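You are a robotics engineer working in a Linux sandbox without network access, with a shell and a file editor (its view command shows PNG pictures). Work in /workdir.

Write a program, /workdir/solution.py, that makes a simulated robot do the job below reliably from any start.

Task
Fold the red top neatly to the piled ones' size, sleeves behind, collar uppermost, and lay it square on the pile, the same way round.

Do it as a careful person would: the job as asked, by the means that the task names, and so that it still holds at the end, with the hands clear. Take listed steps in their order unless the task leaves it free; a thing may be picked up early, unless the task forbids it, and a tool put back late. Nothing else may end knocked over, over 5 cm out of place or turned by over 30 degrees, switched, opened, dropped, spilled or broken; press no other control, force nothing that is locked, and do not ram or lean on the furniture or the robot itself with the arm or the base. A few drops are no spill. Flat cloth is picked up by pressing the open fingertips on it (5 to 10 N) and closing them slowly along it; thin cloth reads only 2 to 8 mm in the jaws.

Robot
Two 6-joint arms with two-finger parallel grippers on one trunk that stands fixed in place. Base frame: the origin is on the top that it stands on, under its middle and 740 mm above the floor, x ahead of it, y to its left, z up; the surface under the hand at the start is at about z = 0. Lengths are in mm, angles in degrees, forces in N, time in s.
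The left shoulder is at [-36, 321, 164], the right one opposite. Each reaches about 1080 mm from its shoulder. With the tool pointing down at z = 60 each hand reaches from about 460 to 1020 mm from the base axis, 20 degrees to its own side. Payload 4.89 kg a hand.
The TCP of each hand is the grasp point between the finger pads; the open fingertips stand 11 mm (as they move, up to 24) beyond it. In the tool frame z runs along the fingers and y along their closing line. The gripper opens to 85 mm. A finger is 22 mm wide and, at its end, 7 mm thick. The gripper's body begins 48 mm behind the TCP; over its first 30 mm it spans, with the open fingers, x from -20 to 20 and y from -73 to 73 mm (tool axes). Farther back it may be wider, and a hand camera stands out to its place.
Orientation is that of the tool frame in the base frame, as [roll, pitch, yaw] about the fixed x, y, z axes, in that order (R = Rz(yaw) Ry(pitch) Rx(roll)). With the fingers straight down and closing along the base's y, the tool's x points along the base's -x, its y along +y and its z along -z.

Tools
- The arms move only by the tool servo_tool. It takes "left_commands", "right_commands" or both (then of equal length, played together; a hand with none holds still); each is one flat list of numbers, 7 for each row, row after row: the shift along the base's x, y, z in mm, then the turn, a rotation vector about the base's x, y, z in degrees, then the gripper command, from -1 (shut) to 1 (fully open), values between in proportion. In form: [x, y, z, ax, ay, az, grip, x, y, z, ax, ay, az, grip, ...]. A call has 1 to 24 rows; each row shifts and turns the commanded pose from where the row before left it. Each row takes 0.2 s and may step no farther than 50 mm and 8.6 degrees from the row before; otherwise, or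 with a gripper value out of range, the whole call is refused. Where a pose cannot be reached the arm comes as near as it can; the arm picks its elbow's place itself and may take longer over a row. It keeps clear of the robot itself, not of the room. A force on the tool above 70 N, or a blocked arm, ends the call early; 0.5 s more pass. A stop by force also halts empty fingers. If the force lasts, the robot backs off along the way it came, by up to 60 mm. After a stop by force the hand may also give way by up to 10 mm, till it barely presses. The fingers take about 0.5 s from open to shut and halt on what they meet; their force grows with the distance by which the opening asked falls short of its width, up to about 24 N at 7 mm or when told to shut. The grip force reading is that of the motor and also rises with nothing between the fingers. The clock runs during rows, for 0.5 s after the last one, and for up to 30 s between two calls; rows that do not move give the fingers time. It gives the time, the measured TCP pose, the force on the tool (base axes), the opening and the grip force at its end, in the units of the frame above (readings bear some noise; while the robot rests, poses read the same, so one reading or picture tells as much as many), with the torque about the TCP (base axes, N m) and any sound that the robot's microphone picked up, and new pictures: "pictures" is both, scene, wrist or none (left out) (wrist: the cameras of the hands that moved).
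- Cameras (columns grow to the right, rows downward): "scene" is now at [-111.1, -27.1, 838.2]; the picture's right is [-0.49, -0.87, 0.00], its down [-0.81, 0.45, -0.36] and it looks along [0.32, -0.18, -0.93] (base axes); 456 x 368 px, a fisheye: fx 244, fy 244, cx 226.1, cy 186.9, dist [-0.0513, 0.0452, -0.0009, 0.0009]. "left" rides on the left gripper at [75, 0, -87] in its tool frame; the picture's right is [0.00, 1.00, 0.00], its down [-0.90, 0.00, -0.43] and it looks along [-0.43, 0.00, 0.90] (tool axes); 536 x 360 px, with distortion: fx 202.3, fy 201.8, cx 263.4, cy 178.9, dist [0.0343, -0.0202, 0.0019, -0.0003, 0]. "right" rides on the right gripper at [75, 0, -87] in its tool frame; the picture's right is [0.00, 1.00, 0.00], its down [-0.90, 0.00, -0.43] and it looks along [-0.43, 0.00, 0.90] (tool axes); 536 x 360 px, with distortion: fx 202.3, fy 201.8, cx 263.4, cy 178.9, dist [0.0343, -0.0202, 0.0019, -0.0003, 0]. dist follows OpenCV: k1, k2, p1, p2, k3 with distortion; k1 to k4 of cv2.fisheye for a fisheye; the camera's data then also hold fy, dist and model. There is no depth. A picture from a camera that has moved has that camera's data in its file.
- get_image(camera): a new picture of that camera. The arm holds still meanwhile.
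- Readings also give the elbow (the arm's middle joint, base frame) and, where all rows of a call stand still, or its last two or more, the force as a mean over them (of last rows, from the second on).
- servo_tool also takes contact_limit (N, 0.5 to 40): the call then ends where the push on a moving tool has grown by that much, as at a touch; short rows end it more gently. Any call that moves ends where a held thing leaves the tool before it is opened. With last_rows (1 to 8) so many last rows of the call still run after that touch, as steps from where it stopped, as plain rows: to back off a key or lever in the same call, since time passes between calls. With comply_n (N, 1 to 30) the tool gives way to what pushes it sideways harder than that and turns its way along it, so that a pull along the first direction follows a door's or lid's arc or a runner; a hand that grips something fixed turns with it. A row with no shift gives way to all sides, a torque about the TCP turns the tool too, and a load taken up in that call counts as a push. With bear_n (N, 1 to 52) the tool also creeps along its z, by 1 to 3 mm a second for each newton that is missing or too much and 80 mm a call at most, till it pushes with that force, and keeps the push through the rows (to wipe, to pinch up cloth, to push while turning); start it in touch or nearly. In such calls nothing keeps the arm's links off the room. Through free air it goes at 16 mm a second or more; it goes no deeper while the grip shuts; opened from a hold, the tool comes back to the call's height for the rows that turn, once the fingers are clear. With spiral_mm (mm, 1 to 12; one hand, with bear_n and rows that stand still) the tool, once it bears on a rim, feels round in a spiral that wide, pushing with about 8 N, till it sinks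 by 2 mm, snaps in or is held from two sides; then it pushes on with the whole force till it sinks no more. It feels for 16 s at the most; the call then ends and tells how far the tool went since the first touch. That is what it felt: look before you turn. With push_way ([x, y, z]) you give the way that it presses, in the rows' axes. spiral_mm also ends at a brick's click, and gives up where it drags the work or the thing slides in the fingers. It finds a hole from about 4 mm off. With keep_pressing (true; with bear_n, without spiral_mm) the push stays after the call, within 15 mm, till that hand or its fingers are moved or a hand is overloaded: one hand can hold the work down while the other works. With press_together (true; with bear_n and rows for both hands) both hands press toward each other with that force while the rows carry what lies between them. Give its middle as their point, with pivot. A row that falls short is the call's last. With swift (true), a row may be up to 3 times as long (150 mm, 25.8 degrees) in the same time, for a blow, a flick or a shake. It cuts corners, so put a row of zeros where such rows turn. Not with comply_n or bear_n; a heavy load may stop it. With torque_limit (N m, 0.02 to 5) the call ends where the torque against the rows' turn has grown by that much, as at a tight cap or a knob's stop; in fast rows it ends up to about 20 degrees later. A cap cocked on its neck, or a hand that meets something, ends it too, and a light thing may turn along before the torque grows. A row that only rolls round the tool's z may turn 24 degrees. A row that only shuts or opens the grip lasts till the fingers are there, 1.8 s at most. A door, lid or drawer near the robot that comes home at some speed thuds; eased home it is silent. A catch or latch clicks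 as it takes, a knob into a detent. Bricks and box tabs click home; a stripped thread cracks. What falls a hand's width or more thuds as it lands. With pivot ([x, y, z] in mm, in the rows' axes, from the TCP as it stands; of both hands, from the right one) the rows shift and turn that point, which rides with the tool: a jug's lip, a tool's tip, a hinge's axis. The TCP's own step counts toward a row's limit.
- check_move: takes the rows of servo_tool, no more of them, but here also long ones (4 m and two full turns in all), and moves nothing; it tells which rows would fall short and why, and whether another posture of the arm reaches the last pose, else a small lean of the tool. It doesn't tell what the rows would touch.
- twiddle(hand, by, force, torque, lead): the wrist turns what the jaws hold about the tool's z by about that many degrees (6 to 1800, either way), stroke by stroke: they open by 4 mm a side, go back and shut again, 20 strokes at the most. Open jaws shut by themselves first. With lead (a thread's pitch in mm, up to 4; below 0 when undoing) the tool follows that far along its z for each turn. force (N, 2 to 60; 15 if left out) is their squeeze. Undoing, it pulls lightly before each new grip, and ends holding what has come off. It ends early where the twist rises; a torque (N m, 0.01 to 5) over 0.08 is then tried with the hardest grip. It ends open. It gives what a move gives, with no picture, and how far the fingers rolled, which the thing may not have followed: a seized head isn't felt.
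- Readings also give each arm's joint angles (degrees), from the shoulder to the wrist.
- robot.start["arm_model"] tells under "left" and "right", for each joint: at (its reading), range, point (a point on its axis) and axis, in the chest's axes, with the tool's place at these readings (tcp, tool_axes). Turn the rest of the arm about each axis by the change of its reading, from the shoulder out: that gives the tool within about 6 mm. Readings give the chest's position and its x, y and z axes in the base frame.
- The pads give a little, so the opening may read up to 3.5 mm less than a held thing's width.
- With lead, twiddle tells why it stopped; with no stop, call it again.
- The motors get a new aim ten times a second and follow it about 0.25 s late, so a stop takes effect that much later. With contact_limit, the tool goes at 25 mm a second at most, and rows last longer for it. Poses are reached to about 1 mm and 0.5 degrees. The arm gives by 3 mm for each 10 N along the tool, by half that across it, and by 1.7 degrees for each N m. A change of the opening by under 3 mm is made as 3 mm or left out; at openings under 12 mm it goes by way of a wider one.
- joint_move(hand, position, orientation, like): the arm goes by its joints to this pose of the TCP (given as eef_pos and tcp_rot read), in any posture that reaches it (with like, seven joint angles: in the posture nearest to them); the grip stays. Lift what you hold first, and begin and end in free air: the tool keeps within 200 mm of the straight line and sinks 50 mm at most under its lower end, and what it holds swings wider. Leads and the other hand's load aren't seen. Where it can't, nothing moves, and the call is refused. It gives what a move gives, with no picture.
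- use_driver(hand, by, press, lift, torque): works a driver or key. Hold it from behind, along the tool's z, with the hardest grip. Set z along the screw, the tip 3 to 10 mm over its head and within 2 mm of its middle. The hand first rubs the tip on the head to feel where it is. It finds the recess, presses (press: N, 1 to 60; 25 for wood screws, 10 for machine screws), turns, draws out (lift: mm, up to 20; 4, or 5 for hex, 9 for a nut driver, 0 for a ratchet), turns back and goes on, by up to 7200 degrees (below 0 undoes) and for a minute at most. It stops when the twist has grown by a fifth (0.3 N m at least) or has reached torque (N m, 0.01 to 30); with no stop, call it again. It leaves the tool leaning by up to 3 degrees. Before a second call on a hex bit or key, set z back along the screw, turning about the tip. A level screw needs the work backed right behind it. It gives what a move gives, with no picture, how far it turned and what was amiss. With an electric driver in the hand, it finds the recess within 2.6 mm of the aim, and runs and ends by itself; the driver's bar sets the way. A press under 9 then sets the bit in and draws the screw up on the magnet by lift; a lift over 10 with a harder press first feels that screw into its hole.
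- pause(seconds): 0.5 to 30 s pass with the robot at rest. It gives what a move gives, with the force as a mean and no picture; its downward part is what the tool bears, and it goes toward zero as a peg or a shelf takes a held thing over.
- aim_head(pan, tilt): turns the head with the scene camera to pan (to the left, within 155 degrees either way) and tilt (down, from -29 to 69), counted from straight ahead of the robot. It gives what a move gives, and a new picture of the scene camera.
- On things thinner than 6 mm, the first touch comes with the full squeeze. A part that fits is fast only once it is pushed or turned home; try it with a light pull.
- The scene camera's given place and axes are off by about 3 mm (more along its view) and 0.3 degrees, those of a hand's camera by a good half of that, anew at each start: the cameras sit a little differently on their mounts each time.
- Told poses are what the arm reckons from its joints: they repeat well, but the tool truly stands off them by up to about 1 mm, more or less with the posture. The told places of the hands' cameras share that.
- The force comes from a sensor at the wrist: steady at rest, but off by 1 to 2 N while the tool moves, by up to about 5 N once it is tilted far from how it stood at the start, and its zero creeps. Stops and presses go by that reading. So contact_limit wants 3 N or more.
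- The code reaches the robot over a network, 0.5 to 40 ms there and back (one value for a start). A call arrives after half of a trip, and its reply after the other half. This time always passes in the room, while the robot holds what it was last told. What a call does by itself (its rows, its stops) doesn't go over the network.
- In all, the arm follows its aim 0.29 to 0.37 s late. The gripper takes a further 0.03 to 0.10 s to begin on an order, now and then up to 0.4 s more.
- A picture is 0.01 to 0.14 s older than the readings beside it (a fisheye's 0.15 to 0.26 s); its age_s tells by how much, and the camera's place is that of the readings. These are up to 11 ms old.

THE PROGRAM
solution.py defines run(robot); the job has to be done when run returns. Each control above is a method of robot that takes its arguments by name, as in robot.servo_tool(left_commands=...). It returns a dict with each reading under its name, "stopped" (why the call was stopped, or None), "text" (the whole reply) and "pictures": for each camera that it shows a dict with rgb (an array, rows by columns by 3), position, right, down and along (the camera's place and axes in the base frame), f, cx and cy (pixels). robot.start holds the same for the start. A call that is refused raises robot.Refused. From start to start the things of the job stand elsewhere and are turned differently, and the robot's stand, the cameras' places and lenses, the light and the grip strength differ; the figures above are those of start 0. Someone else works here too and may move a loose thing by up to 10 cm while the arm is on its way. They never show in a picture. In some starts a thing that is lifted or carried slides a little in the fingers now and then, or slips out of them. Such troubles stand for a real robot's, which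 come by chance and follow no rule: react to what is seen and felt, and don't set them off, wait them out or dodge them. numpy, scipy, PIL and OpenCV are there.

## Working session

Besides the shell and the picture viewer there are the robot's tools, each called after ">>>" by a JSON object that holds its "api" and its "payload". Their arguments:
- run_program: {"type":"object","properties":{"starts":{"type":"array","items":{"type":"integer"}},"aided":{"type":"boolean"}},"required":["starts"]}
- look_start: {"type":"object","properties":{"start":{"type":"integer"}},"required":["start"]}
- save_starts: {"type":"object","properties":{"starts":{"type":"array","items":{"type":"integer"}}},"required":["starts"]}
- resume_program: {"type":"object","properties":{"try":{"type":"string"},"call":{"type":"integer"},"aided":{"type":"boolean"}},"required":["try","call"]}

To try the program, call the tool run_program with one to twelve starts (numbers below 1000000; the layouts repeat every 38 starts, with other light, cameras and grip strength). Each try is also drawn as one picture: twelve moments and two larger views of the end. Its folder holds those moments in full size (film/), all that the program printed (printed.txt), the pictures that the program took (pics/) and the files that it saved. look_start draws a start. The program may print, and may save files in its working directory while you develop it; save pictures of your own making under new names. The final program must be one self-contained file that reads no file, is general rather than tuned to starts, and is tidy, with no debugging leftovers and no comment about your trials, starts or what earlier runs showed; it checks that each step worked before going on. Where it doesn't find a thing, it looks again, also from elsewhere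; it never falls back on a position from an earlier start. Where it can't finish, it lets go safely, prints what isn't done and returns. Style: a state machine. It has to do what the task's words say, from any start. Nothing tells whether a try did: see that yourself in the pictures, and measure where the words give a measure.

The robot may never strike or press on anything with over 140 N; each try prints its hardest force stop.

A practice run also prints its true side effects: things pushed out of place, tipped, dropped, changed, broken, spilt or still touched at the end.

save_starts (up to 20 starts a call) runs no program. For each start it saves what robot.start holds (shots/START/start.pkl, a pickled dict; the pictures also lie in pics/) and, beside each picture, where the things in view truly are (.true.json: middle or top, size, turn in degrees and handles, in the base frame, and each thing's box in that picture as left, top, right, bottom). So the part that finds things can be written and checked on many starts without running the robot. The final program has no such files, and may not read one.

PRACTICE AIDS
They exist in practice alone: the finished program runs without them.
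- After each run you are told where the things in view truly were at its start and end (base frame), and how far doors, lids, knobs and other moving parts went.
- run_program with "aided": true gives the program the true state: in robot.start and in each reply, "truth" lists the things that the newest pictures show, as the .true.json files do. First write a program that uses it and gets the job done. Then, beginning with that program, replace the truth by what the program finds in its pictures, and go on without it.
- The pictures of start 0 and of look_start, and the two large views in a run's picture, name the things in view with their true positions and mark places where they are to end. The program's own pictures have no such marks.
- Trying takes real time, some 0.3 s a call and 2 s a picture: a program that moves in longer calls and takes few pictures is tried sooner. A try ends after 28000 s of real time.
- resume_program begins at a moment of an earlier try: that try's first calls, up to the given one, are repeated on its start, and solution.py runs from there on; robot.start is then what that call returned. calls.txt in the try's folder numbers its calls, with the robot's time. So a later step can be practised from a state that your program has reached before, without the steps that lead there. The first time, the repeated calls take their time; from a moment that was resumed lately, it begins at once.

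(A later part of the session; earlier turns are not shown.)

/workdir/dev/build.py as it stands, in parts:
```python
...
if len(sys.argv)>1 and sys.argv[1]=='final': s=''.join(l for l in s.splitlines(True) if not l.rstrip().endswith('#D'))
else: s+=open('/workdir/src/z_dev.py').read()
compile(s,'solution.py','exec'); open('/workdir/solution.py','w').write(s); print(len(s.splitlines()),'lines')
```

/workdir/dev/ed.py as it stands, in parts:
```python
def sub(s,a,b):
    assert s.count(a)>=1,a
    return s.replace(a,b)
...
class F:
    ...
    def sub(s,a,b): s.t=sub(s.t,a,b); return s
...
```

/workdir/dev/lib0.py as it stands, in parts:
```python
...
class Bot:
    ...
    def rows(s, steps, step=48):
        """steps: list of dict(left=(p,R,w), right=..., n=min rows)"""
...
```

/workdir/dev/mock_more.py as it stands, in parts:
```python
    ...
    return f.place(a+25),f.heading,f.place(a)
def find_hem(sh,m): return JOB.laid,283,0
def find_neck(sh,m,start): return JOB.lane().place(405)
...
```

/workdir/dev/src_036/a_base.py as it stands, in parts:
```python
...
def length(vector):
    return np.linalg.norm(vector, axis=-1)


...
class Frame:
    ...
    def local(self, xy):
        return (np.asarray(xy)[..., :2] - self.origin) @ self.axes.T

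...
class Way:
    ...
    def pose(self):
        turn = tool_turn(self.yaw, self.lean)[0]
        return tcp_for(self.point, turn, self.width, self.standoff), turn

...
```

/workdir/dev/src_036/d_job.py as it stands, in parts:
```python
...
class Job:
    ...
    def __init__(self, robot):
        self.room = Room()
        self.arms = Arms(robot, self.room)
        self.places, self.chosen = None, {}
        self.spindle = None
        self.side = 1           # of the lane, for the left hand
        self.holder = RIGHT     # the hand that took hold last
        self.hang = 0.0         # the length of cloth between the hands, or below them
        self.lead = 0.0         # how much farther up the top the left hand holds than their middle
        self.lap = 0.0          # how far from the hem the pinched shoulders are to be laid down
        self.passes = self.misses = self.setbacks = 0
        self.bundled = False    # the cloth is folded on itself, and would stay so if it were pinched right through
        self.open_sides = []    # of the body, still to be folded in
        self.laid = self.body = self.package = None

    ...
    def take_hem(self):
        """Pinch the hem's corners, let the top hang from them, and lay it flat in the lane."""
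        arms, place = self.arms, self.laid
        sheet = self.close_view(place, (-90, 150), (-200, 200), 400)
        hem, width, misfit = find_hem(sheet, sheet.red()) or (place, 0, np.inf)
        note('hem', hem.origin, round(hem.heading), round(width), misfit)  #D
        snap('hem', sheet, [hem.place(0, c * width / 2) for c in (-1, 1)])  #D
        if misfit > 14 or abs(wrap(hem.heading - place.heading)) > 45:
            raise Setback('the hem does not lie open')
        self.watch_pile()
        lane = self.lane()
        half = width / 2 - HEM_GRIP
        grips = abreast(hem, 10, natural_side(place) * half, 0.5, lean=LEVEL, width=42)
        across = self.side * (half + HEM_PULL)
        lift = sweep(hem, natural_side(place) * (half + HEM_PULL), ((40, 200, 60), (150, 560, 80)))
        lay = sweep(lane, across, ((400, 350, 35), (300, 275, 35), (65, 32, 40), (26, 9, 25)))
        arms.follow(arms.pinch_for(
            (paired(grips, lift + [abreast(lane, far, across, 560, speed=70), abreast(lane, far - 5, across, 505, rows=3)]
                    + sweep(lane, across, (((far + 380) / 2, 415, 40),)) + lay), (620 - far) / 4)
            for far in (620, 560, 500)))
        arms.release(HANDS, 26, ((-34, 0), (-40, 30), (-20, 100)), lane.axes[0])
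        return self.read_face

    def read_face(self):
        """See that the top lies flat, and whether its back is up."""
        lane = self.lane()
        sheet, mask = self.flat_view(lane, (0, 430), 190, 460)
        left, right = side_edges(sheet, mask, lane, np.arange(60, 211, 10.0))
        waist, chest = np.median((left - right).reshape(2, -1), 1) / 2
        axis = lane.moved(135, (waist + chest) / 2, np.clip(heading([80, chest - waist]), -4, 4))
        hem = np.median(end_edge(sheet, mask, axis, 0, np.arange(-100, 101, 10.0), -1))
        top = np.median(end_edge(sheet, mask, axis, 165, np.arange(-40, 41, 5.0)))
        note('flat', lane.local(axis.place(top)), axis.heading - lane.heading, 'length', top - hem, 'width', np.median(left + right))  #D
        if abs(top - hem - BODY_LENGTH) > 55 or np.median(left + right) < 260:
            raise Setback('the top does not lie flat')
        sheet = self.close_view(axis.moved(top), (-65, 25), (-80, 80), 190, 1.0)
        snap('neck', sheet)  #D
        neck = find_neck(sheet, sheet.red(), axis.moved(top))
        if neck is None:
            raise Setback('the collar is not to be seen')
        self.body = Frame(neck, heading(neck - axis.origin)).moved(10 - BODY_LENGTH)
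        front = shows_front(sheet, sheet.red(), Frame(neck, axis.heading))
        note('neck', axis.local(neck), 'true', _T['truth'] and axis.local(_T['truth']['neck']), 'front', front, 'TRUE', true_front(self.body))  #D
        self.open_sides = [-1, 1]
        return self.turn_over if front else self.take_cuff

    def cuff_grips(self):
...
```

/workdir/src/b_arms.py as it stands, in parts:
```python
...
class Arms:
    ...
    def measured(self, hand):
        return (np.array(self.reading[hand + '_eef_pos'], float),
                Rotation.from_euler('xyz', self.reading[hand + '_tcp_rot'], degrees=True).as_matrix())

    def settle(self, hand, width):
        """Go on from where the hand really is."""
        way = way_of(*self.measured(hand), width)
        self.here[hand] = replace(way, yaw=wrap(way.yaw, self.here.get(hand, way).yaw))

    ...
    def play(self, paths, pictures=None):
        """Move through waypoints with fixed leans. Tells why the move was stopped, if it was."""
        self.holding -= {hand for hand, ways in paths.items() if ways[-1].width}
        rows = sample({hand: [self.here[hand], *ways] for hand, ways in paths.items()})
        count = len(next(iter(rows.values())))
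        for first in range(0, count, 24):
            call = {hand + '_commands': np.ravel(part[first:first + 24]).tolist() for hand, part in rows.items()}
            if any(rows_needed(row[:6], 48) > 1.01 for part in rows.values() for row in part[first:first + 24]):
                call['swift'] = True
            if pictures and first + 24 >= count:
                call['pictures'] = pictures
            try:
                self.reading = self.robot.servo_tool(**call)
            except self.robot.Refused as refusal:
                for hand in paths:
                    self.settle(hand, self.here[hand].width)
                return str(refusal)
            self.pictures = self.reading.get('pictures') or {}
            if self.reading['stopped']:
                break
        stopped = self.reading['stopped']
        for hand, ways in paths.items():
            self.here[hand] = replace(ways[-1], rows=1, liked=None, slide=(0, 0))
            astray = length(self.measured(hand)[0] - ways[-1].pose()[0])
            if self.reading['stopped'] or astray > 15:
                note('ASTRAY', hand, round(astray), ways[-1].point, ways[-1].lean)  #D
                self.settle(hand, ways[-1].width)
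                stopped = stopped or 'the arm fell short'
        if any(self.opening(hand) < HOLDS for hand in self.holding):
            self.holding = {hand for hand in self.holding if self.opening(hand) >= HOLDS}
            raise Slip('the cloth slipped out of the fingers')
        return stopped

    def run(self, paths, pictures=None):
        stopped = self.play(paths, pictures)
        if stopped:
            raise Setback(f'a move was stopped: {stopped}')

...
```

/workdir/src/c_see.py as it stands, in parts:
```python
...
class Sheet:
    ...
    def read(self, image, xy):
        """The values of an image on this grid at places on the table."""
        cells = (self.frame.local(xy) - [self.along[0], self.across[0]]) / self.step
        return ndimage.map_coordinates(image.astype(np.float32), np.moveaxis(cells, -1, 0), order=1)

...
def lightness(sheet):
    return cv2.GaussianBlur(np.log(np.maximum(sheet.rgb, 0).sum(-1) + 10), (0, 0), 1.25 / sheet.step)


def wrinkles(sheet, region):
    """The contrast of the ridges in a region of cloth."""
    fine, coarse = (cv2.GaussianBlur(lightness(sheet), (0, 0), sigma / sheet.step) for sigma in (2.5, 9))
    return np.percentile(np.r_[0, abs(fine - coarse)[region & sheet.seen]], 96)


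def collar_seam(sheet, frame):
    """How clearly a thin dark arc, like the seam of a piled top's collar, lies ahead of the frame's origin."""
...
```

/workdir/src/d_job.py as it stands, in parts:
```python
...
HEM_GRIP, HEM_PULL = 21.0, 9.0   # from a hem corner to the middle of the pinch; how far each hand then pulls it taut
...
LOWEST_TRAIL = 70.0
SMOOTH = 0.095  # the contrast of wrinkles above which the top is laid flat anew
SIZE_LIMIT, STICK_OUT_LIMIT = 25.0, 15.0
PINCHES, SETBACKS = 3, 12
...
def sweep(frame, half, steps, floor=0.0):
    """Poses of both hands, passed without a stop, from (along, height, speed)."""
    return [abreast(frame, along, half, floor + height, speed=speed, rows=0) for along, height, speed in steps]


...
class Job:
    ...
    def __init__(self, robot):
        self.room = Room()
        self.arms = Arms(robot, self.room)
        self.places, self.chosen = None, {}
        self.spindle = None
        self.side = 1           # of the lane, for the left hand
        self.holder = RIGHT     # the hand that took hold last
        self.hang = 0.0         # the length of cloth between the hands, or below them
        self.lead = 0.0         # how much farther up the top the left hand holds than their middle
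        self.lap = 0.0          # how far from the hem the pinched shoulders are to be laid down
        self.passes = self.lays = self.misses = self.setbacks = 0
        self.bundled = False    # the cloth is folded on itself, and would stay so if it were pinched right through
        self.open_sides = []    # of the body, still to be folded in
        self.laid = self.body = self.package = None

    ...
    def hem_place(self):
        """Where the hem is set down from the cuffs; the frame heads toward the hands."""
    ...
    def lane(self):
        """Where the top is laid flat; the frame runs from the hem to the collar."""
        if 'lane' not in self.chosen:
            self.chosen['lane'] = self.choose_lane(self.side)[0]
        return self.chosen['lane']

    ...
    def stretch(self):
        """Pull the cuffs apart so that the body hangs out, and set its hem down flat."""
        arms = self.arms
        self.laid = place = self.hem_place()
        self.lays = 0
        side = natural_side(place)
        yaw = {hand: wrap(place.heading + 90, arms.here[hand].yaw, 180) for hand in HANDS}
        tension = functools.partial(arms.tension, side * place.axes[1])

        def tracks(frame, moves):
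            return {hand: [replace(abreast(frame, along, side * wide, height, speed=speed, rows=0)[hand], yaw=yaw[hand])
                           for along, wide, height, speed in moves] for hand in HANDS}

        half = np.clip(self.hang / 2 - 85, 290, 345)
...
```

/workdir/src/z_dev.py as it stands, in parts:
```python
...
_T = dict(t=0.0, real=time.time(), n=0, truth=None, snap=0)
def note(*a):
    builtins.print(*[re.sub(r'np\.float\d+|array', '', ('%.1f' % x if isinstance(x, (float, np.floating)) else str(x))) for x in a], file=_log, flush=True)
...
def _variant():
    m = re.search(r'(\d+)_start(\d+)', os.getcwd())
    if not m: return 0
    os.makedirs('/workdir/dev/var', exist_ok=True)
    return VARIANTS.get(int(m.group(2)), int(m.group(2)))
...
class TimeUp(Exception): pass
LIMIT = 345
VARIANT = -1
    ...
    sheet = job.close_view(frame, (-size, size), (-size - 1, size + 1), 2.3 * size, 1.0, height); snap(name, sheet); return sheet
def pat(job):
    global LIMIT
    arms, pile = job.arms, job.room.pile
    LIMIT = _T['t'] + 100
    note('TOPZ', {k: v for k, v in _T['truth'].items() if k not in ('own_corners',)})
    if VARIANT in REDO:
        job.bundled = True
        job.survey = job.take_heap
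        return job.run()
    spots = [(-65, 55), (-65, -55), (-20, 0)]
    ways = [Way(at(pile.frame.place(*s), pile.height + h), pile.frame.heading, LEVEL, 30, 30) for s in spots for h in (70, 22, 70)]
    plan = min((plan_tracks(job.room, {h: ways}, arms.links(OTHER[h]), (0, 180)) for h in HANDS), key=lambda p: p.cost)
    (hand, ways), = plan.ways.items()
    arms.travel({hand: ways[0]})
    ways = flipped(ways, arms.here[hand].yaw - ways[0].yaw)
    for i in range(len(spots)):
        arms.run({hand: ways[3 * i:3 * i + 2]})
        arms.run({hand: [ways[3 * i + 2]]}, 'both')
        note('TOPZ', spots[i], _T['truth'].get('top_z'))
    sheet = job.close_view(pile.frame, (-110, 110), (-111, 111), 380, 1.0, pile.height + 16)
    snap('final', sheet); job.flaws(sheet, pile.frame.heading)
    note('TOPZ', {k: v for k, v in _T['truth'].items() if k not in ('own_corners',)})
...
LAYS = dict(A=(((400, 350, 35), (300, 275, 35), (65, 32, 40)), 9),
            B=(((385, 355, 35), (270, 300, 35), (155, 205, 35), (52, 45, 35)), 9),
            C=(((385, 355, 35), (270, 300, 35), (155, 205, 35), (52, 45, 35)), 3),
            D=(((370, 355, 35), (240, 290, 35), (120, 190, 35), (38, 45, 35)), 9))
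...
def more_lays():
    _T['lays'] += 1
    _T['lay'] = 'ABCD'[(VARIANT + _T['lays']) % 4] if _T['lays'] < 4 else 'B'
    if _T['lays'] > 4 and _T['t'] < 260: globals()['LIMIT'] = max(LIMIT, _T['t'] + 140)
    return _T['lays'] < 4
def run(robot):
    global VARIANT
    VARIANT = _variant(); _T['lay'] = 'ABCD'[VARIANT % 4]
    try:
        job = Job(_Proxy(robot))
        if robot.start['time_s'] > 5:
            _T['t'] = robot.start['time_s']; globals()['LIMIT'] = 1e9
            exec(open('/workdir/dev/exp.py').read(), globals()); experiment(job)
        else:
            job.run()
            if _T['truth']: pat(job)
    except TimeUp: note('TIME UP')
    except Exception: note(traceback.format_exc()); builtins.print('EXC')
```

```bash
cd /workdir; sed -n 400,760p src/d_job.py
```

```text
            inward = tracks(place, [(180 - short / 2, 270, 130, 48), (210 - short / 2, 175, 65, 48)])
            plan = arms.plan_on({hand: down[hand] + inward[hand] for hand in HANDS})
            plans.append((plan.cost + short, plan))
            if plan.gap > 4:
                break
        arms.follow(min(plans, key=lambda option: option[0])[1])
        arms.release(HANDS, 55, ((0, 30), (0, 70)))
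        return self.take_hem

    def take_hem(self):
        """Pinch the hem's corners, let the top hang from them, and lay it flat in the lane."""
        arms, place = self.arms, self.laid
        sheet = self.close_view(place, (-90, 150), (-200, 200), 400)
        hem, width, misfit = find_hem(sheet, sheet.red()) or (place, 0, np.inf)
        note('hem', hem.origin, round(hem.heading), round(width), misfit)  #D
        snap('hem', sheet, [hem.place(0, c * width / 2) for c in (-1, 1)])  #D
        if misfit > 14 or abs(wrap(hem.heading - place.heading)) > 45:
            raise Setback('the hem does not lie open')
        self.watch_pile()
        lane = self.lane()
        half = width / 2 - HEM_GRIP
        grips = abreast(hem, 10, natural_side(place) * half, 0.5, lean=LEVEL, width=42)
        across = self.side * (half + LAYS[_T['lay']][1])
        lift = sweep(hem, natural_side(place) * abs(across), ((40, 200, 60), (150, 560, 80)))
        lay = sweep(lane, across, LAYS[_T['lay']][0]) + sweep(lane, self.side * (half + 1), ((26, 9, 25),))
        arms.follow(arms.pinch_for(
            (paired(grips, lift + [abreast(lane, far, across, 560, speed=70), abreast(lane, far - 5, across, 505, rows=3)]
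                    + sweep(lane, across, (((far + 380) / 2, 415, 40),)) + lay), (620 - far) / 4)
            for far in (620, 560, 500)))
        arms.release(HANDS, 26, ((-34, 0), (-40, 30), (-20, 100)), lane.axes[0])
        self.laid, self.lays = lane, self.lays + 1
        return self.read_face

    def read_face(self):
        """See that the top lies flat and smooth, and whether its back is up."""
        lane = self.lane()
        sheet, mask = self.flat_view(lane, (0, 430), 190, 460)
        left, right = side_edges(sheet, mask, lane, np.arange(60, 211, 10.0))
        waist, chest = np.median((left - right).reshape(2, -1), 1) / 2
        axis = lane.moved(135, (waist + chest) / 2, np.clip(heading([80, chest - waist]), -4, 4))
        hem = np.median(end_edge(sheet, mask, axis, 0, np.arange(-100, 101, 10.0), -1))
        top = np.median(end_edge(sheet, mask, axis, 165, np.arange(-40, 41, 5.0)))
        note('flat', lane.local(axis.place(top)), axis.heading - lane.heading, 'length', top - hem, 'width', np.median(left + right))  #D
        if abs(top - hem - BODY_LENGTH) > 55 or np.median(left + right) < 260:
            if self.lays < 3:
                return self.take_hem
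            raise Setback('the top does not lie flat')
        rumpled = wrinkles(sheet, (abs(lane.local(sheet.xy) - [170, 0]) < [90, 100]).all(-1))
        note('WRINKLES', _T['lay'], 1000 * rumpled, 'length', top - hem, 'hem', hem + 135, 'waist', waist, chest)  #D
        if more_lays(): return self.take_hem  #D
        sheet = self.close_view(axis.moved(top), (-65, 25), (-80, 80), 190, 1.0)
        snap('neck', sheet)  #D
        neck = find_neck(sheet, sheet.red(), axis.moved(top))
        if neck is None:
            raise Setback('the collar is not to be seen')
        self.body = Frame(neck, heading(neck - axis.origin)).moved(10 - BODY_LENGTH)
        front = shows_front(sheet, sheet.red(), Frame(neck, axis.heading))
        note('neck', axis.local(neck), 'true', _T['truth'] and axis.local(_T['truth']['neck']), 'front', front, 'TRUE', true_front(self.body))  #D
        self.open_sides = [-1, 1]
        if front:
            return self.turn_over
        return self.take_hem if rumpled > SMOOTH * (1 + (self.lays - 1) / 4) else self.take_cuff

    def cuff_grips(self):
        """Where to pinch the cuffs of the flat top, for each side; the sleeves trail beyond the shoulders."""
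        body, grips = self.body, {}
        sheet, mask = self.flat_view(body, (260, 560), 260, 420)
        local = body.local(sheet.xy)
        beyond = mask & (local[..., 0] > 390 - 0.3 * np.maximum(abs(local[..., 1]) - 150, 0))
        for side in self.open_sides:
            sleeve = beyond & (side * local[..., 1] > 60)
            if sheet.area(sleeve) < 1200:
                raise Setback('a cuff is not to be seen')
            grip, way, end = find_tip(sheet, sleeve, body.place(250, side * 150))
            note('cuff', side, body.local(grip), body.local(end), wrap(way - body.heading))  #D
            grips[side] = Way(at(grip, 1), way, LEVEL, 64)
        return grips

    def turn_over(self):
        """The front is up: begin again with each cuff in the other hand."""
        if self.time() > GIVE_UP_TIME:
            raise Setback('the top does not come to lie face down')
        grips = self.cuff_grips()
        self.holder = self.arms.pinch_any([(hand, grips[-self.side * SIDE[hand]], 0) for hand in HANDS])
        self.passes = 1
        return self.hand_over

    # ---- states: folding

    def over_side(self, along, across, height, yaw, speed, **details):
        """A waypoint over the body; `across` counts toward the side that is being folded."""
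        return Way(at(self.body.place(along, self.open_sides[0] * across), height), yaw, speed=speed, **details)

    def take_cuff(self):
        """Lift a sleeve outward, which frees it, and bring it over the back."""
        arms, side = self.arms, self.open_sides[0]
        cuff = self.cuff_grips()[side]
        steps = ((self.body.local(cuff.point)[0] - 25, 205, 110, 10, 0), (350, 210, 190, 35, 0), (335, 80, 190, 80, 0),
                 (315, -30, 125, 110, 1), (215, -140, 160, 115, 0), (140, -55, 65, 115, 0), (90, -50, 18, 115, 0))
        track = [cuff] + [self.over_side(along, across, height, cuff.yaw - side * turn, 50, rows=rows)
                          for along, across, height, turn, rows in steps]
        plan = arms.pinch_for(({hand: track}, 0) for hand in HANDS)
        self.holder, = plan.ways
        arms.follow(plan.to_first_stop(), 'scene')
        return self.draw_crease

    def draw_crease(self):
        """Pull the sleeve on across the back till the crease has rolled to its place."""
        arms, side, hand = self.arms, self.open_sides[0], self.holder
        for _ in range(10):
            armpit, shoulder = self.crease(side) - [ARMPIT_CREASE, SHOULDER_CREASE]
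            start = arms.here[hand]
            along, across = self.body.local(start.point) * [1, side]
            note('crease', side, armpit, shoulder, 'cuff', along, across, start.point[2])  #D
            if armpit < (5 if shoulder > -3 else 13) and shoulder < 9:
                return self.lay_sleeve
            crease = ARMPIT_CREASE + armpit
            shift = 3 * (armpit - shoulder) if shoulder < 45 else 230 - along
            shift = np.clip(shift, max(-40, 130 - along), min(35, 375 - along))
            at_armpit = armpit + shift * (250 - along) / 450
            at_shoulder = shoulder + shift * (350 - along - shift / 2) / 450
            gain = np.clip(np.clip(at_shoulder + 3, at_armpit - 10, at_armpit), -5, 25)
            span = np.hypot(crease - across, start.point[2]) + gain
            plans = [(arms.plan_on({hand: [self.over_side(along + shift, crease - gain - np.sqrt(span ** 2 - high ** 2),
                                                          high, start.yaw, 22)]}), high)
                     for high in (100, 150, 200) if high < 0.8 * span]
            arms.follow(min(plans, key=lambda option: option[0].cost + option[1] / 8)[0], 'scene')
        raise Setback('a side does not follow its sleeve')

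    def lay_sleeve(self):
        """Lay the sleeve across the back and down the other side, where the last pinch will hold it too."""
        arms, side, hand = self.arms, self.open_sides[0], self.holder
        arms.park([OTHER[hand]])
        yaw, spare = arms.here[hand].yaw, 10 * len(self.open_sides) - 10
        shoulder = np.array([370, SHOULDER_CREASE, 0])
        held = at(self.body.local(arms.here[hand].point) * [1, side], arms.here[hand].point[2])
        path = np.array([(215, -95, 140), (195, -72, 115), (140, -62, 65), (90, -55, 18)]) + [0, spare, 0] - shoulder
        path = shoulder + path * np.minimum(length(held - shoulder) / length(path), 1)[:, None]
        plans = [(arms.plan_on({hand: [self.over_side(*point, yaw - side * share * turn, 32, rows=0)
                                       for point, share in zip(path, (0, 0.4, 0.8, 1))]}), turn) for turn in (55, 0)]
        arms.follow(min(plans, key=lambda option: option[0].cost - option[1] / 20)[0])
        arms.release([hand], 50, ((0, 30), (40, 90)), self.body.axes[0])
        return self.fold_corner

    def fold_corner(self):
        """Lay that side's corner of the hem over too, back on the line of the hem, which straightens the crease."""
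        arms, body, side = self.arms, self.body, self.open_sides[0]
        sheet, mask = self.flat_view(body, (-10, 170), 170, 330)
        outline = body.local(sheet.outline(mask)) * [1, side]
        outline = outline[outline[:, 0] < 130]
        tip = outline[(outline @ [-1, 1]).argmax()]
        edge = np.median(side_edges(sheet, mask, body, tip[0] + np.arange(12, 37, 6.0))[int(side < 0)])
        hem = min(np.median(end_edge(sheet, mask, body, 120, np.arange(-60, 61, 10.0), -1)), 5)
        reach = np.hypot(edge, max(tip[0] - hem, 0))
        note('corner', side, tip, edge, 'hem', hem)  #D
        if reach > HEM_CREASE + 14:
            grip = edge_grip(body.place(tip[0] + 20, side * (edge - 22)), body.heading - 90 * side, 36)
            flap, along = max(reach - 22 - HEM_CREASE, 12), hem + 20
            track = [grip, self.over_side(tip[0] + 20, edge - 22, 14, grip.yaw, 60, rows=0),
                     self.over_side(along, HEM_CREASE - flap / 5, flap + 25, grip.yaw, 40, rows=0),
                     self.over_side(along + 5, HEM_CREASE - flap - 12, 12, grip.yaw, 30, liked=-30 * side * body.axes[1])]
            plan = arms.pinch_for(({hand: track}, 0) for hand in HANDS)
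            arms.follow(plan)
            arms.release(plan.ways, 22, ((25, 32), (40, 110)), -side * body.axes[1])
        del self.open_sides[0]
        return self.take_cuff if self.open_sides else self.take_shoulders

    def by_shoulders(self, frame, half, steps):
        """Tracks from (along, height, slant of the cloth, speed); the hand that holds farther up the top keeps that lead."""
        return {hand: [Way(at(frame.place(along + SIDE[hand] * self.lead * toward(slant)[0], SIDE[hand] * self.side * half),
                              height + SIDE[hand] * self.lead * toward(slant)[1]),
                           wrap(frame.heading + 90, self.arms.here[hand].yaw, 180) if self.arms.holding else frame.heading + 270,
                           speed=speed, rows=int(slant == 50), liked=-20 * frame.axes[0] if slant == 180 else None)
                       for along, height, slant, speed in steps] for hand in HANDS}

    def take_shoulders(self):
        """Draw the top by its shoulders to where the hands have room for the last fold."""
        arms, pile, body = self.arms, self.room.pile, self.body
        sheet = self.close_view(body, (0, 420), (-130, 130), 350, 1.5)
        mask = sheet.red()
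        snap('strip', sheet)  #D
        left, right = side_edges(sheet, mask, body, np.arange(40, 361, 10.0))
        note('sides', left[::2], right[::2], 'true neck', _T['truth'] and body.local(_T['truth']['neck']))  #D
        if not (pile.width - 43 < np.median(left + right) < pile.width + 12 and max(left + right) < pile.width + SIZE_LIMIT
                and 66 < min(*left[:-5], *right[:-5]) and max(*left, *right) < 126):
            raise Setback('the sides are not folded in as they should be')
        half = np.clip(min(left[-1], right[-1]) - 14, 54, SHOULDER_GRIP)
        grips, alongs = end_grips(sheet, mask, body, 300, self.side * half, SHOULDER_BITE + 8 * self.misses)
        self.lead, self.lap = (alongs[0] - alongs[1]) / 2, BODY_LENGTH - 31 - alongs.mean()
        self.hang = alongs.mean() - np.median(end_edge(sheet, mask, body, 100, np.arange(-80, 81, 10.0), -1))
        note('   shoulders', half, alongs, 'hang', self.hang)  #D
        options = []
        for far in (470, 440, 410, 380):
            steps = [(alongs.mean() + 5, 20, 0, 20), (far, 110, 50, 30), *last_fold(far, far + 30 - self.hang + self.lap)]
            options.append(({hand: [grips[hand], *ways] for hand, ways in self.by_shoulders(body, half, steps).items()},
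                            (470 - far) / 5))
        arms.follow(arms.pinch_for(options).to_first_stop())
        return self.fold_in_half

    def fold_in_half(self):
        """Pull the collar taut, and lay it on the middle of the hem."""
        arms, body = self.arms, self.body
        apart = self.side * body.axes[1]
        slack = arms.tension(apart)
        for _ in range(3):
            arms.run({hand: [replace(way, point=way.point + at(4 * SIDE[hand] * apart, 0))] for hand, way in arms.here.items()})
            note('   pull', arms.tension(apart) - slack)  #D
            if arms.tension(apart) - slack > 1.2:
                break
        held = np.array([body.local(arms.here[hand].point) for hand in HANDS])
        far, half = held[:, 0].mean(), np.ptp(held[:, 1]) / 2
        sheet = Sheet(arms, 'scene', body, (-60, 340), (-200, 200), 2, 8)
        mask, expected = sheet.red(), far + 30 - self.hang
        snap('drawn', sheet)  #D
        left, right = side_edges(sheet, mask, body, expected + np.arange(35, 146, 10.0))
        near, middle = np.median((left - right).reshape(2, -1), 1) / 2
        lower = body.moved(expected)
        if 165 < np.median(left + right) < 235:
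            lower = body.moved(expected + 90, (near + middle) / 2, np.clip(heading([60, middle - near]), -8, 8)).moved(-90)
        hem = np.median(end_edge(sheet, mask, lower, 70, np.arange(-70, 71, 10.0), -1))
        lower = lower.moved(hem if abs(hem) < 35 else 5)
        note('drawn', far, 'lower', body.local(lower.origin), lower.heading - body.heading, 'hem', hem, 'width', np.median(left + right))  #D
        arms.carry(self.by_shoulders(lower, half, last_fold(lower.local(body.place(far))[0], self.lap)))
        arms.release(HANDS, 24, ((14, 8), (24, 40), (24, 90)), -lower.axes[0])
        self.package, self.bundled = lower.moved(98), True
        return self.lay_on_pile

    def flaws(self, sheet, near):
        """The frame and length of the folded top, and what is wrong with its shape."""
        pile = self.room.pile
        mask = sheet.red()
        if sheet.area(mask) < 20000:
            raise Setback('the folded top is not to be seen')
        frame, size, stick_out = fit_rectangle(sheet, mask, near)
        note('package', frame.heading - near, *size, 'out', stick_out, 'pile', pile.length, pile.width)  #D
        checks = {'it is not the size of the pile': max(abs(size - [pile.length, pile.width])) > SIZE_LIMIT,
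                  'a part of it sticks out': stick_out > STICK_OUT_LIMIT}
        return frame, size, [flaw for flaw, found in checks.items() if found]

    def lay_on_pile(self):
        """Carry the folded top by its fold, and lay it on the pile from the collar's end on."""
        arms = self.arms
        arms.park(pictures='scene')
        self.look_at_pile()
        pile = self.room.pile
        sheet = self.close_view(self.package, (-115, 115), (-116, 116), 380, 1.0, 16)
        snap('package', sheet)  #D
        package, size, flaws = self.flaws(sheet, self.package.heading)
        note('   at', self.package.local(package.origin), flaws)  #D
        if flaws and self.time() < REFOLD_TIME:
            raise Setback(f'the top is not folded neatly: {flaws[0]}')
        grips, alongs = end_grips(sheet, sheet.red(), package, 0, self.side * FOLD_GRIP, FOLD_BITE)
        start, across, hang, end = alongs.mean(), self.side * (FOLD_GRIP + 2), size[0] - 52, size[0] / 2 - 21

        def over_pile():
            return abreast(pile.frame.moved(turn=180), -135, across, pile.height + hang + 35, speed=40)

        def lay_down():
            goal = pile.frame.moved(turn=180)
            return [abreast(goal, -135, across, pile.height + hang - 15, speed=25, rows=3),
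                    *sweep(goal, across, ((-65, hang - 25, 22), (0, hang - 58, 22), (end - 25, 58, 22)), pile.height),
                    abreast(goal, end, across, pile.height + 16, speed=22, rows=0, liked=40 * goal.axes[0])]

        lift = sweep(package, across, ((start - 5, 60, 30), (start - 50, hang - 10, 35), (start - 40, hang + 85, 40)))
        arms.follow(arms.pinch_for([(paired(grips, [*lift, over_pile(), *lay_down()]), 0)]).to_first_stop(), 'scene')
        self.watch_pile()
        arms.carry({hand: ways[1:] for hand, ways in paired(arms.here, [over_pile(), *lay_down()]).items()})
        arms.release(HANDS, 32, ((20, 5), (40, 12), (45, 90)), -pile.frame.axes[0])
        return self.verify

    def verify(self):
        """Measure the top as it lies on the pile. An arm whose shoulder would swing into it stays over it."""
        pile = self.room.pile
        near = [hand for hand in HANDS if pile.distance(ARM_BASE[:2] * [1, SIDE[hand]]) < SHOULDER_SWEEP]
        sheet = self.close_view(pile.frame, (-110, 110), (-111, 111), 380, 1.0, pile.height + 16, *near)
        snap('final', sheet)  #D
        self.arms.park([hand for hand in HANDS if hand not in near])
        frame, size, flaws = self.flaws(sheet, pile.frame.heading)
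        astray = abs(pile.frame.local(frame.origin)) + abs(size - [pile.length, pile.width]) / 2
        uncovered = sheet.broad(sheet.blue(), SIZE_LIMIT).any()
        if max(astray) > SIZE_LIMIT or abs(frame.heading - pile.frame.heading) > 10 or uncovered:
            flaws.append('it does not lie square on the pile')
        note('FINAL', pile.frame.local(frame.origin), 'astray', astray, flaws, 'true neck', _T['truth'] and frame.local(_T['truth']['neck']))  #D
        if flaws and self.time() < REFOLD_TIME:
            raise Setback(f'the top on the pile is not right: {flaws[0]}')
        print(f'Not done: the top lies on the pile, but {flaws[0]}.' if flaws else 'Done.')
        return None

    # ---- states: after a setback

    def let_go(self):
        """Put down whatever the hands hold, on the open table if it was lifted."""
        arms = self.arms
        try:
            if len(arms.holding) == 1 and self.places:
                self.holder, = arms.holding
                arms.park([OTHER[self.holder]])
                self.trail(self.trail_place(), 160)
            elif arms.holding and max(arms.here[hand].point[2] for hand in arms.holding) > 100:
                self.bring_over_table(self.trail_place().place(120), 0.3)
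                arms.carry({hand: [arms.here[hand].raised(min(160 - arms.here[hand].point[2], -1), lean=ANY, speed=90)]
                            for hand in arms.holding})
        except Setback as trouble:
            print(f'let_go: {trouble}')
        arms.play({hand: [replace(arms.here[hand], width=max(arms.here[hand].width, 50))] for hand in HANDS})

    def clear_hands(self):
        for hand in (*HANDS, LEFT):
            self.arms.retreat(hand)

    def hang_again(self):
        """Go on from a hand that still holds the cloth."""
        if self.holder not in self.arms.holding:
            self.holder = OTHER[self.holder]
        self.passes = 0 if self.passes < 2 else 1
        return self.hand_over

    def start_over(self):
        self.let_go()
        self.clear_hands()
        return self.take_heap if self.places else self.survey

    def give_up(self):
        self.let_go()
        self.clear_hands()
        print('Not done: the top is not folded on the pile.')
        return None

    def recover(self, state, trouble):
        """The state that follows a setback."""
        undisturbed = isinstance(trouble, Miss) or isinstance(trouble, NoRoom) and not self.arms.holding
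        self.misses = (self.misses + 1) % PINCHES if undisturbed else 0
        if self.misses:
            if isinstance(trouble, NoRoom):
                self.clear_hands()
            return state
        self.setbacks += 1
        if self.setbacks > SETBACKS or self.time() > GIVE_UP_TIME:
            return self.give_up
        stuck = state == self.hand_over and not isinstance(trouble, Slip)
        return self.hang_again if self.arms.holding and not stuck else self.start_over

    def run(self):
        state = self.survey
        while state is not None:
            note('STATE', state.__name__); keep(self, state)  #D
            try:
                state, self.misses = state(), 0
            except Setback as trouble:
                print(f'{state.__name__}: {trouble}')
                state = self.recover(state, trouble)


def run(robot):
    Job(robot).run()
```

```bash
cd /workdir; cp -r src dev/src_037; cat dev/ed.py; cat > /tmp/e1.py <<'EOF'
import sys; sys.path.insert(0,'/workdir/dev')
from ed import F
with F('src/d_job.py') as f:
    f.sub("SMOOTH = 0.095  # the contrast of wrinkles above which the top is laid flat anew\n", "")
    f.sub("self.passes = self.lays = self.misses", "self.passes = self.misses")
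    f.sub("        self.laid = self.body = self.package = None", "        self.body = self.package = None")
    f.sub("        self.laid = place = self.hem_place()\n        self.lays = 0\n", "        place = self.hem_place()\n")
    f.sub("arms, place = self.arms, self.laid\n", "arms, place = self.arms, self.hem_place()\n")
    f.sub("(half + LAYS[_T['lay']][1])", "(half + HEM_PULL)")
    f.sub("        lay = sweep(lane, across, LAYS[_T['lay']][0]) + sweep(lane, self.side * (half + 1), ((26, 9, 25),))\n",
          "        lay = (sweep(lane, across, ((370, 355, 35), (240, 290, 35), (120, 190, 35), (38, 45, 35)))\n               + sweep(lane, self.side * (half + 1), ((26, 9, 25),)))\n")
    f.sub("        self.laid, self.lays = lane, self.lays + 1\n", "")
    f.sub("See that the top lies flat and smooth, and", "See that the top lies flat, and")
    f.sub("            if self.lays < 3:\n                return self.take_hem\n", "")
    f.sub("""        rumpled = wrinkles(sheet, (abs(lane.local(sheet.xy) - [170, 0]) < [90, 100]).all(-1))
        note('WRINKLES', _T['lay'], 1000 * rumpled, 'length', top - hem, 'hem', hem + 135, 'waist', waist, chest)  #D
        if more_lays(): return self.take_hem  #D
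""", "")
    f.sub("""        if front:
            return self.turn_over
        return self.take_hem if rumpled > SMOOTH * (1 + (self.lays - 1) / 4) else self.take_cuff
""", "        return self.turn_over if front else self.take_cuff\n")
with F('src/c_see.py') as f:
    f.sub('''def wrinkles(sheet, region):
    """The contrast of the ridges in a region of cloth."""
    fine, coarse = (cv2.GaussianBlur(lightness(sheet), (0, 0), sigma / sheet.step) for sigma in (2.5, 9))
    return np.percentile(np.r_[0, abs(fine - coarse)[region & sheet.seen]], 96)


''', '')
with F('src/b_arms.py') as f:
    f.sub('''        count = len(next(iter(rows.values())))
        for first in range(0, count, 24):''', '''        count = len(next(iter(rows.values())))
        aims = {hand: self.here[hand].pose()[0] + np.cumsum(part, 0)[:, :3] for hand, part in rows.items()}
        for first in range(0, count, 24):''')
    f.sub('''            if self.reading['stopped']:
                break
        stopped = self.reading['stopped']
        for hand, ways in paths.items():
            self.here[hand] = replace(ways[-1], rows=1, liked=None, slide=(0, 0))
            astray = length(self.measured(hand)[0] - ways[-1].pose()[0])
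            if self.reading['stopped'] or astray > 15:
                note('ASTRAY', hand, round(astray), ways[-1].point, ways[-1].lean)  #D
                self.settle(hand, ways[-1].width)
                stopped = stopped or 'the arm fell short'
''', '''            astray = max(length(self.measured(hand)[0] - aims[hand][:first + 24][-1]) for hand in paths)
            stopped = self.reading['stopped'] or ('the arm fell short' if astray > 15 else None)
            if stopped:
                note('ASTRAY', round(astray), first, count, [(hand, ways[-1].point, ways[-1].lean) for hand, ways in paths.items()])  #D
                break
        for hand, ways in paths.items():
            self.here[hand] = replace(ways[-1], rows=1, liked=None, slide=(0, 0))
            if stopped:
                self.settle(hand, 42.5 * (rows[hand][:first + 24][-1][6] + 1))
''')
s=open('/workdir/src/z_dev.py').read()
a=s.index('def pat(job):'); b=s.index('def run(robot):')
s=s[:a]+s[b:]
s=s.replace("; _T['lay'] = 'ABCD'[VARIANT % 4]","").replace("            if _T['truth']: pat(job)\n","").replace("LIMIT = 345","LIMIT = 620")
open('/workdir/src/z_dev.py','w').write(s)
EOF
python3 /tmp/e1.py; python3 dev/build.py; cat dev/mockall.sh; ls runs | tail -8; tail -30 runs/$(ls runs | tail -1)/calls.txt | cut -c1-200
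```

```text
def sub(s,a,b):
    assert s.count(a)>=1,a
    return s.replace(a,b)
def between(s,a,b,new):
    i=s.index(a); j=s.index(b,i); return s[:i]+new+s[j:]
class F:
    def __init__(s,p): s.p='/workdir/'+p; s.t=open(s.p).read()
    def sub(s,a,b): s.t=sub(s.t,a,b); return s
    def between(s,a,b,n): s.t=between(s.t,a,b,n); return s
    def __enter__(s): return s
    def __exit__(s,e,*a):
        if e is None: open(s.p,'w').write(s.t)
1935 lines
#!/bin/bash
# parallel dry runs
cd /workdir; rm -rf /tmp/mk; mkdir -p /tmp/mk
printf '%s\n' "$@" | OMP_NUM_THREADS=1 OPENBLAS_NUM_THREADS=1 xargs -P 2 -I{} sh -c 'MOCKDIR=/tmp/mk/{} python3 dev/mock.py {} >/tmp/mk/{}.out 2>&1'
for n in "$@"; do echo "$n: $(grep -E 'place lane|plans|PRINT|  plan |cpu' /tmp/mk/$n/log.txt | grep -v '  plan ' | sed 's/   plans //; s/place lane//' | tr -d '\n' | tr -s ' ' | cut -c1-260) $(grep -c Traceback /tmp/mk/$n.out)"; done
036_start57
036_start58
037_start61
037_start62
037_start65
037_start66
037_start67
037_start68
97 280.1 s servo_tool
98 282.2 s servo_tool
99 284.4 s servo_tool
100 285.5 s servo_tool
101 287.1 s servo_tool
102 288.6 s servo_tool
103 293.9 s servo_tool
104 296.0 s servo_tool
105 298.1 s servo_tool
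106 300.6 s servo_tool
107 301.5 s servo_tool
108 302.4 s servo_tool
109 303.3 s servo_tool
110 304.2 s servo_tool
111 305.1 s servo_tool
112 305.1 s get_image
113 310.1 s servo_tool
114 311.6 s servo_tool
115 313.5 s servo_tool
116 318.0 s servo_tool
117 320.1 s servo_tool
118 325.6 s servo_tool
119 329.9 s servo_tool
120 331.8 s servo_tool
121 334.8 s servo_tool
122 336.8 s servo_tool
123 338.2 s servo_tool
124 341.2 s servo_tool
125 343.3 s servo_tool
126 346.9 s servo_tool
```

```bash
cd /workdir; time bash dev/mockall.sh 31 32 33 34 35 37 2>&1 | cut -c1-330; grep -l ASTRAY /tmp/mk/*/log.txt
```

```text
31:  1 [ 140. -240.] 45.0 9 -1 [520. 80.] -135.0 8[('left', -26, 5), ('right', -18, 5), ('left', -29, 40), ('right', -21, 40), ('left', -27, 19), ('right', -19, 21), ('left', -27, 33), ('right', -19, 34), ('left', 0, 40), ('right', 8, 26)][('right', 0, 40)][('left 1
32:  1 [ 140. -240.] 52.5 4 -1 [460. 140.] -127.5 4[('left', -34, 40), ('right', -26, 40), ('left', -30, 40), ('right', -22, 40), ('left', -27, 40), ('right', -19, 40), ('left', -27, 40), ('right', -19, 40), ('left', -1, 40), ('right', 7, 40)][('right', 0, 40)][(' 1
33:  1 [ 120. -260.] 45.0 8 -1 [520. 60.] -135.0 20[('left', -33, 40), ('right', -25, 40), ('left', -29, 40), ('right', -21, 40), ('left', -28, 40), ('right', -20, 40), ('left', -26, 40), ('right', -18, 40), ('left', -1, 40), ('right', 7, 40)][('right', 0, 40)][(' 1
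34:  1 [ 160. -240.] 52.5 10 -1 [500. 120.] -135.0 11[('left', -33, 24), ('right', -25, 24), ('left', -29, 32), ('right', -21, 36), ('left', -27, 24), ('right', -19, 24), ('left', -26, 40), ('right', -18, 20), ('left', 0, 40), ('right', 8, 40)][('right', 0, 40)][( 1
35:  1 [ 120. -240.] 52.5 5 -1 [460. 120.] -127.5 4[('left', -25, 38), ('right', -33, 38), ('left', -21, 40), ('right', -29, 40), ('left', -19, 40), ('right', -27, 40), ('left', -19, 40), ('right', -27, 40), ('left', 8, 40), ('right', 0, 40)][('left', 0, 40)][('ri 1
37:  1 [120. 220.] -52.5 10 -1 [500. 80.] -135.0 28[('left', -33, 28), ('right', -25, 40), ('left', -28, 36), ('right', -20, 40), ('left', -27, 40), ('right', -19, 40), ('left', -26, 40), ('right', -18, 40), ('left', 0, 40), ('right', 8, 40)][('right', 0, 40)][('l 1
real	0m35.500s
user	1m8.440s
sys	0m0.740s
```

```bash
cd /workdir; tail -8 /tmp/mk/31.out; for n in 31 32 33 34 35 37; do grep STATE /tmp/mk/$n/log.txt | tail -1; done
```

```text
Traceback (most recent call last):
  File "/workdir/dev/mock.py", line 24, in <module>
    VARIANT=0; N=n; FLIPS=[]; note('=====',n); _T['t']=0; LIMIT=1e9; JOB=Job(_Proxy(Mock(n))); c=time.process_time(); JOB.run(); note('cpu',time.process_time()-c)
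                                                                                                                      ~~~~~~~^^
  File "<string>", line 1828, in run
  File "<string>", line 1501, in take_hem
  File "<string>", line 33, in find_hem
AttributeError: 'Job' object has no attribute 'laid'
STATE take_hem
STATE take_hem
STATE take_hem
STATE take_hem
STATE take_hem
STATE take_hem
```

```bash
cd /workdir; grep -n "laid\|lays" dev/*.py | cut -c1-220; sed -i 's/JOB\.laid/JOB.hem_place()/g' dev/*.py;  bash dev/mockall.sh 31 32 33 34 35 37 2>&1 | cut -c1-60;  for n in 31 32 33 34 35 37; do grep -E "PRINT|ASTRAY|  plan " /tmp/mk/$n/log.txt | cut -c1-150 | tail -5; tail -1 /tmp/mk/$n.out; done
```

```text
dev/mock_more.py:33:def find_hem(sh,m): return JOB.laid,283,0
31:  1 [ 140. -240.] 45.0 9 -1 [520. 80.] -135.0 8[('left', 
32:  1 [ 140. -240.] 52.5 4 -1 [460. 140.] -127.5 4[('left',
33:  1 [ 120. -260.] 45.0 8 -1 [520. 60.] -135.0 20[('left',
34:  1 [ 160. -240.] 52.5 10 -1 [500. 120.] -135.0 11[('left
35:  1 [ 120. -240.] 52.5 5 -1 [460. 120.] -127.5 4[('left',
37:  1 [120. 220.] -52.5 10 -1 [500. 80.] -135.0 28[('left',
  plan 325 -17 -16.5 wrist/upper right 14 16 [-115.  305.  166.] [39. -7.] [ 80.  31.  81. 112. 130. -91.]
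PRINT Done.
Done.
  plan 450 -31 -31.2 wrist/upper right 13 15 [-102.  312.  166.] [39. -7.] [ 79.  32.  80. 111. 130. -92.]
PRINT Done.
Done.
PRINT Done.
Done.
  plan 353 -20 -19.6 wrist/upper right 14 16 [-112.  306.  166.] [39. -7.] [ 79.  31.  81. 112. 130. -91.]
PRINT Done.
Done.
  plan 305 -15 -14.5 wrist/upper right 13 15 [-39. 235. 166.] [39. -7.] [  72.   22.   93.  109.  129. -101.]
PRINT Done.
Done.
PRINT Done.
Done.
```

>>> {"api": "run_program", "payload": {"starts": [69,70,71,72,73,75]}}

```text
start 69: the program ran to its end; ended at 365 s after 165 calls; force stops 0; side effects: none; picture: runs/038_start69/film.png
truly, at the start (base frame, mm): red thermal top middle [222.0, -40.0, 27.0], its own corners (two of the hem, then the upper outer ends) [[309.0, -82.0, 2.0], [95.0, 0.0, 4.0], [186.0, -2.0, 1.0], [240.0, -37.0, 1.0]], the middle of its top edge [143.0, -83.0, 2.0], 16% lying open; folded blue thermal top middle [572.0, -242.0, 39.0], turned 123.0 degrees; folded green thermal top middle [580.0, -251.0, 13.0], turned 120.0 degrees
truly, at the end (base frame, mm): red thermal top middle [598.0, -230.0, 68.0], its own corners (two of the hem, then the upper outer ends) [[557.0, -216.0, 58.0], [584.0, -286.0, 57.0], [510.0, -218.0, 57.0], [560.0, -272.0, 57.0]], the middle of its top edge [499.0, -288.0, 59.0], 23% lying open; folded blue thermal top middle [572.0, -242.0, 39.0], turned 123.0 degrees; folded green thermal top middle [580.0, -251.0, 13.0], turned 120.0 degrees
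draw_crease: a side does not follow its sleeve
Done.

start 70: the program ran to its end; ended at 218 s after 93 calls; force stops 0; side effects: none; picture: runs/038_start70/film.png
truly, at the start (base frame, mm): red thermal top middle [299.0, 19.0, 27.0], its own corners (two of the hem, then the upper outer ends) [[389.0, -17.0, 2.0], [169.0, 50.0, 4.0], [260.0, 54.0, 1.0], [316.0, 23.0, 1.0]], the middle of its top edge [223.0, -29.0, 2.0], 16% lying open; folded blue thermal top middle [530.0, -248.0, 39.0], turned 161.0 degrees; folded green thermal top middle [553.0, -244.0, 13.0], turned 158.0 degrees
truly, at the end (base frame, mm): red thermal top middle [533.0, -224.0, 66.0], its own corners (two of the hem, then the upper outer ends) [[498.0, -280.0, 67.0], [545.0, -307.0, 62.0], [450.0, -250.0, 62.0], [548.0, -280.0, 67.0]], the middle of its top edge [494.0, -313.0, 59.0], 24% lying open; folded blue thermal top middle [530.0, -248.0, 39.0], turned 161.0 degrees; folded green thermal top middle [553.0, -244.0, 13.0], turned 158.0 degrees
Done.

start 71: the program ran to its end; ended at 214 s after 89 calls; force stops 0; side effects: none; picture: runs/038_start71/film.png
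truly, at the start (base frame, mm): red thermal top middle [269.0, -44.0, 27.0], its own corners (two of the hem, then the upper outer ends) [[331.0, -118.0, 2.0], [170.0, 45.0, 4.0], [251.0, 5.0, 1.0], [286.0, -49.0, 1.0]], the middle of its top edge [180.0, -51.0, 2.0], 16% lying open; folded blue thermal top middle [540.0, -260.0, 39.0], turned 131.0 degrees; folded green thermal top middle [551.0, -266.0, 13.0], turned 128.0 degrees
truly, at the end (base frame, mm): red thermal top middle [561.0, -247.0, 68.0], its own corners (two of the hem, then the upper outer ends) [[485.0, -227.0, 60.0], [560.0, -256.0, 57.0], [487.0, -258.0, 68.0], [531.0, -296.0, 57.0]], the middle of its top edge [476.0, -323.0, 60.0], 22% lying open; folded blue thermal top middle [540.0, -260.0, 39.0], turned 131.0 degrees; folded green thermal top middle [551.0, -266.0, 13.0], turned 128.0 degrees
Done.

start 72: the program ran to its end; ended at 221 s after 96 calls; force stops 0; side effects: none; picture: runs/038_start72/film.png
truly, at the start (base frame, mm): red thermal top middle [249.0, -27.0, 27.0], its own corners (two of the hem, then the upper outer ends) [[319.0, -94.0, 2.0], [140.0, 50.0, 4.0], [225.0, 20.0, 1.0], [266.0, -30.0, 1.0]], the middle of its top edge [160.0, -44.0, 2.0], 16% lying open; folded blue thermal top middle [539.0, -199.0, 39.0], turned 105.0 degrees; folded green thermal top middle [541.0, -210.0, 13.0], turned 102.0 degrees
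truly, at the end (base frame, mm): red thermal top middle [561.0, -202.0, 67.0], its own corners (two of the hem, then the upper outer ends) [[479.0, -175.0, 69.0], [507.0, -262.0, 69.0], [514.0, -179.0, 70.0], [524.0, -243.0, 67.0]], the middle of its top edge [454.0, -221.0, 59.0], 24% lying open; folded blue thermal top middle [539.0, -199.0, 39.0], turned 105.0 degrees; folded green thermal top middle [541.0, -210.0, 13.0], turned 102.0 degrees
Done.

start 73: the program ran to its end; ended at 437 s after 181 calls; force stops 0; side effects: none; picture: runs/038_start73/film.png
truly, at the start (base frame, mm): red thermal top middle [269.0, -84.0, 27.0], its own corners (two of the hem, then the upper outer ends) [[347.0, -140.0, 2.0], [151.0, -21.0, 4.0], [240.0, -40.0, 1.0], [287.0, -84.0, 1.0]], the middle of its top edge [184.0, -112.0, 2.0], 16% lying open; folded blue thermal top middle [538.0, -246.0, 39.0], turned 166.0 degrees; folded green thermal top middle [559.0, -244.0, 13.0], turned 163.0 degrees
truly, at the end (base frame, mm): red thermal top middle [550.0, -223.0, 67.0], its own corners (two of the hem, then the upper outer ends) [[500.0, -248.0, 61.0], [631.0, -293.0, 66.0], [487.0, -263.0, 62.0], [568.0, -294.0, 58.0]], the middle of its top edge [502.0, -330.0, 62.0], 25% lying open; folded blue thermal top middle [538.0, -246.0, 39.0], turned 166.0 degrees; folded green thermal top middle [559.0, -244.0, 13.0], turned 163.0 degrees
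verify: the top on the pile is not right: a part of it sticks out
Done.

start 75: the program ran to its end; ended at 197 s after 86 calls; force stops 0; side effects: none; picture: runs/038_start75/film.png
truly, at the start (base frame, mm): red thermal top middle [283.0, -32.0, 27.0], its own corners (two of the hem, then the upper outer ends) [[338.0, -111.0, 2.0], [192.0, 66.0, 4.0], [269.0, 19.0, 1.0], [299.0, -38.0, 1.0]], the middle of its top edge [193.0, -31.0, 2.0], 16% lying open; folded blue thermal top middle [513.0, -289.0, 39.0], turned 107.0 degrees; folded green thermal top middle [516.0, -299.0, 13.0], turned 105.0 degrees
truly, at the end (base frame, mm): red thermal top middle [544.0, -286.0, 67.0], its own corners (two of the hem, then the upper outer ends) [[496.0, -241.0, 65.0], [521.0, -350.0, 59.0], [464.0, -259.0, 57.0], [481.0, -332.0, 57.0]], the middle of its top edge [427.0, -313.0, 57.0], 24% lying open; folded blue thermal top middle [513.0, -289.0, 39.0], turned 107.0 degrees; folded green thermal top middle [516.0, -299.0, 13.0], turned 105.0 degrees
Done.
```

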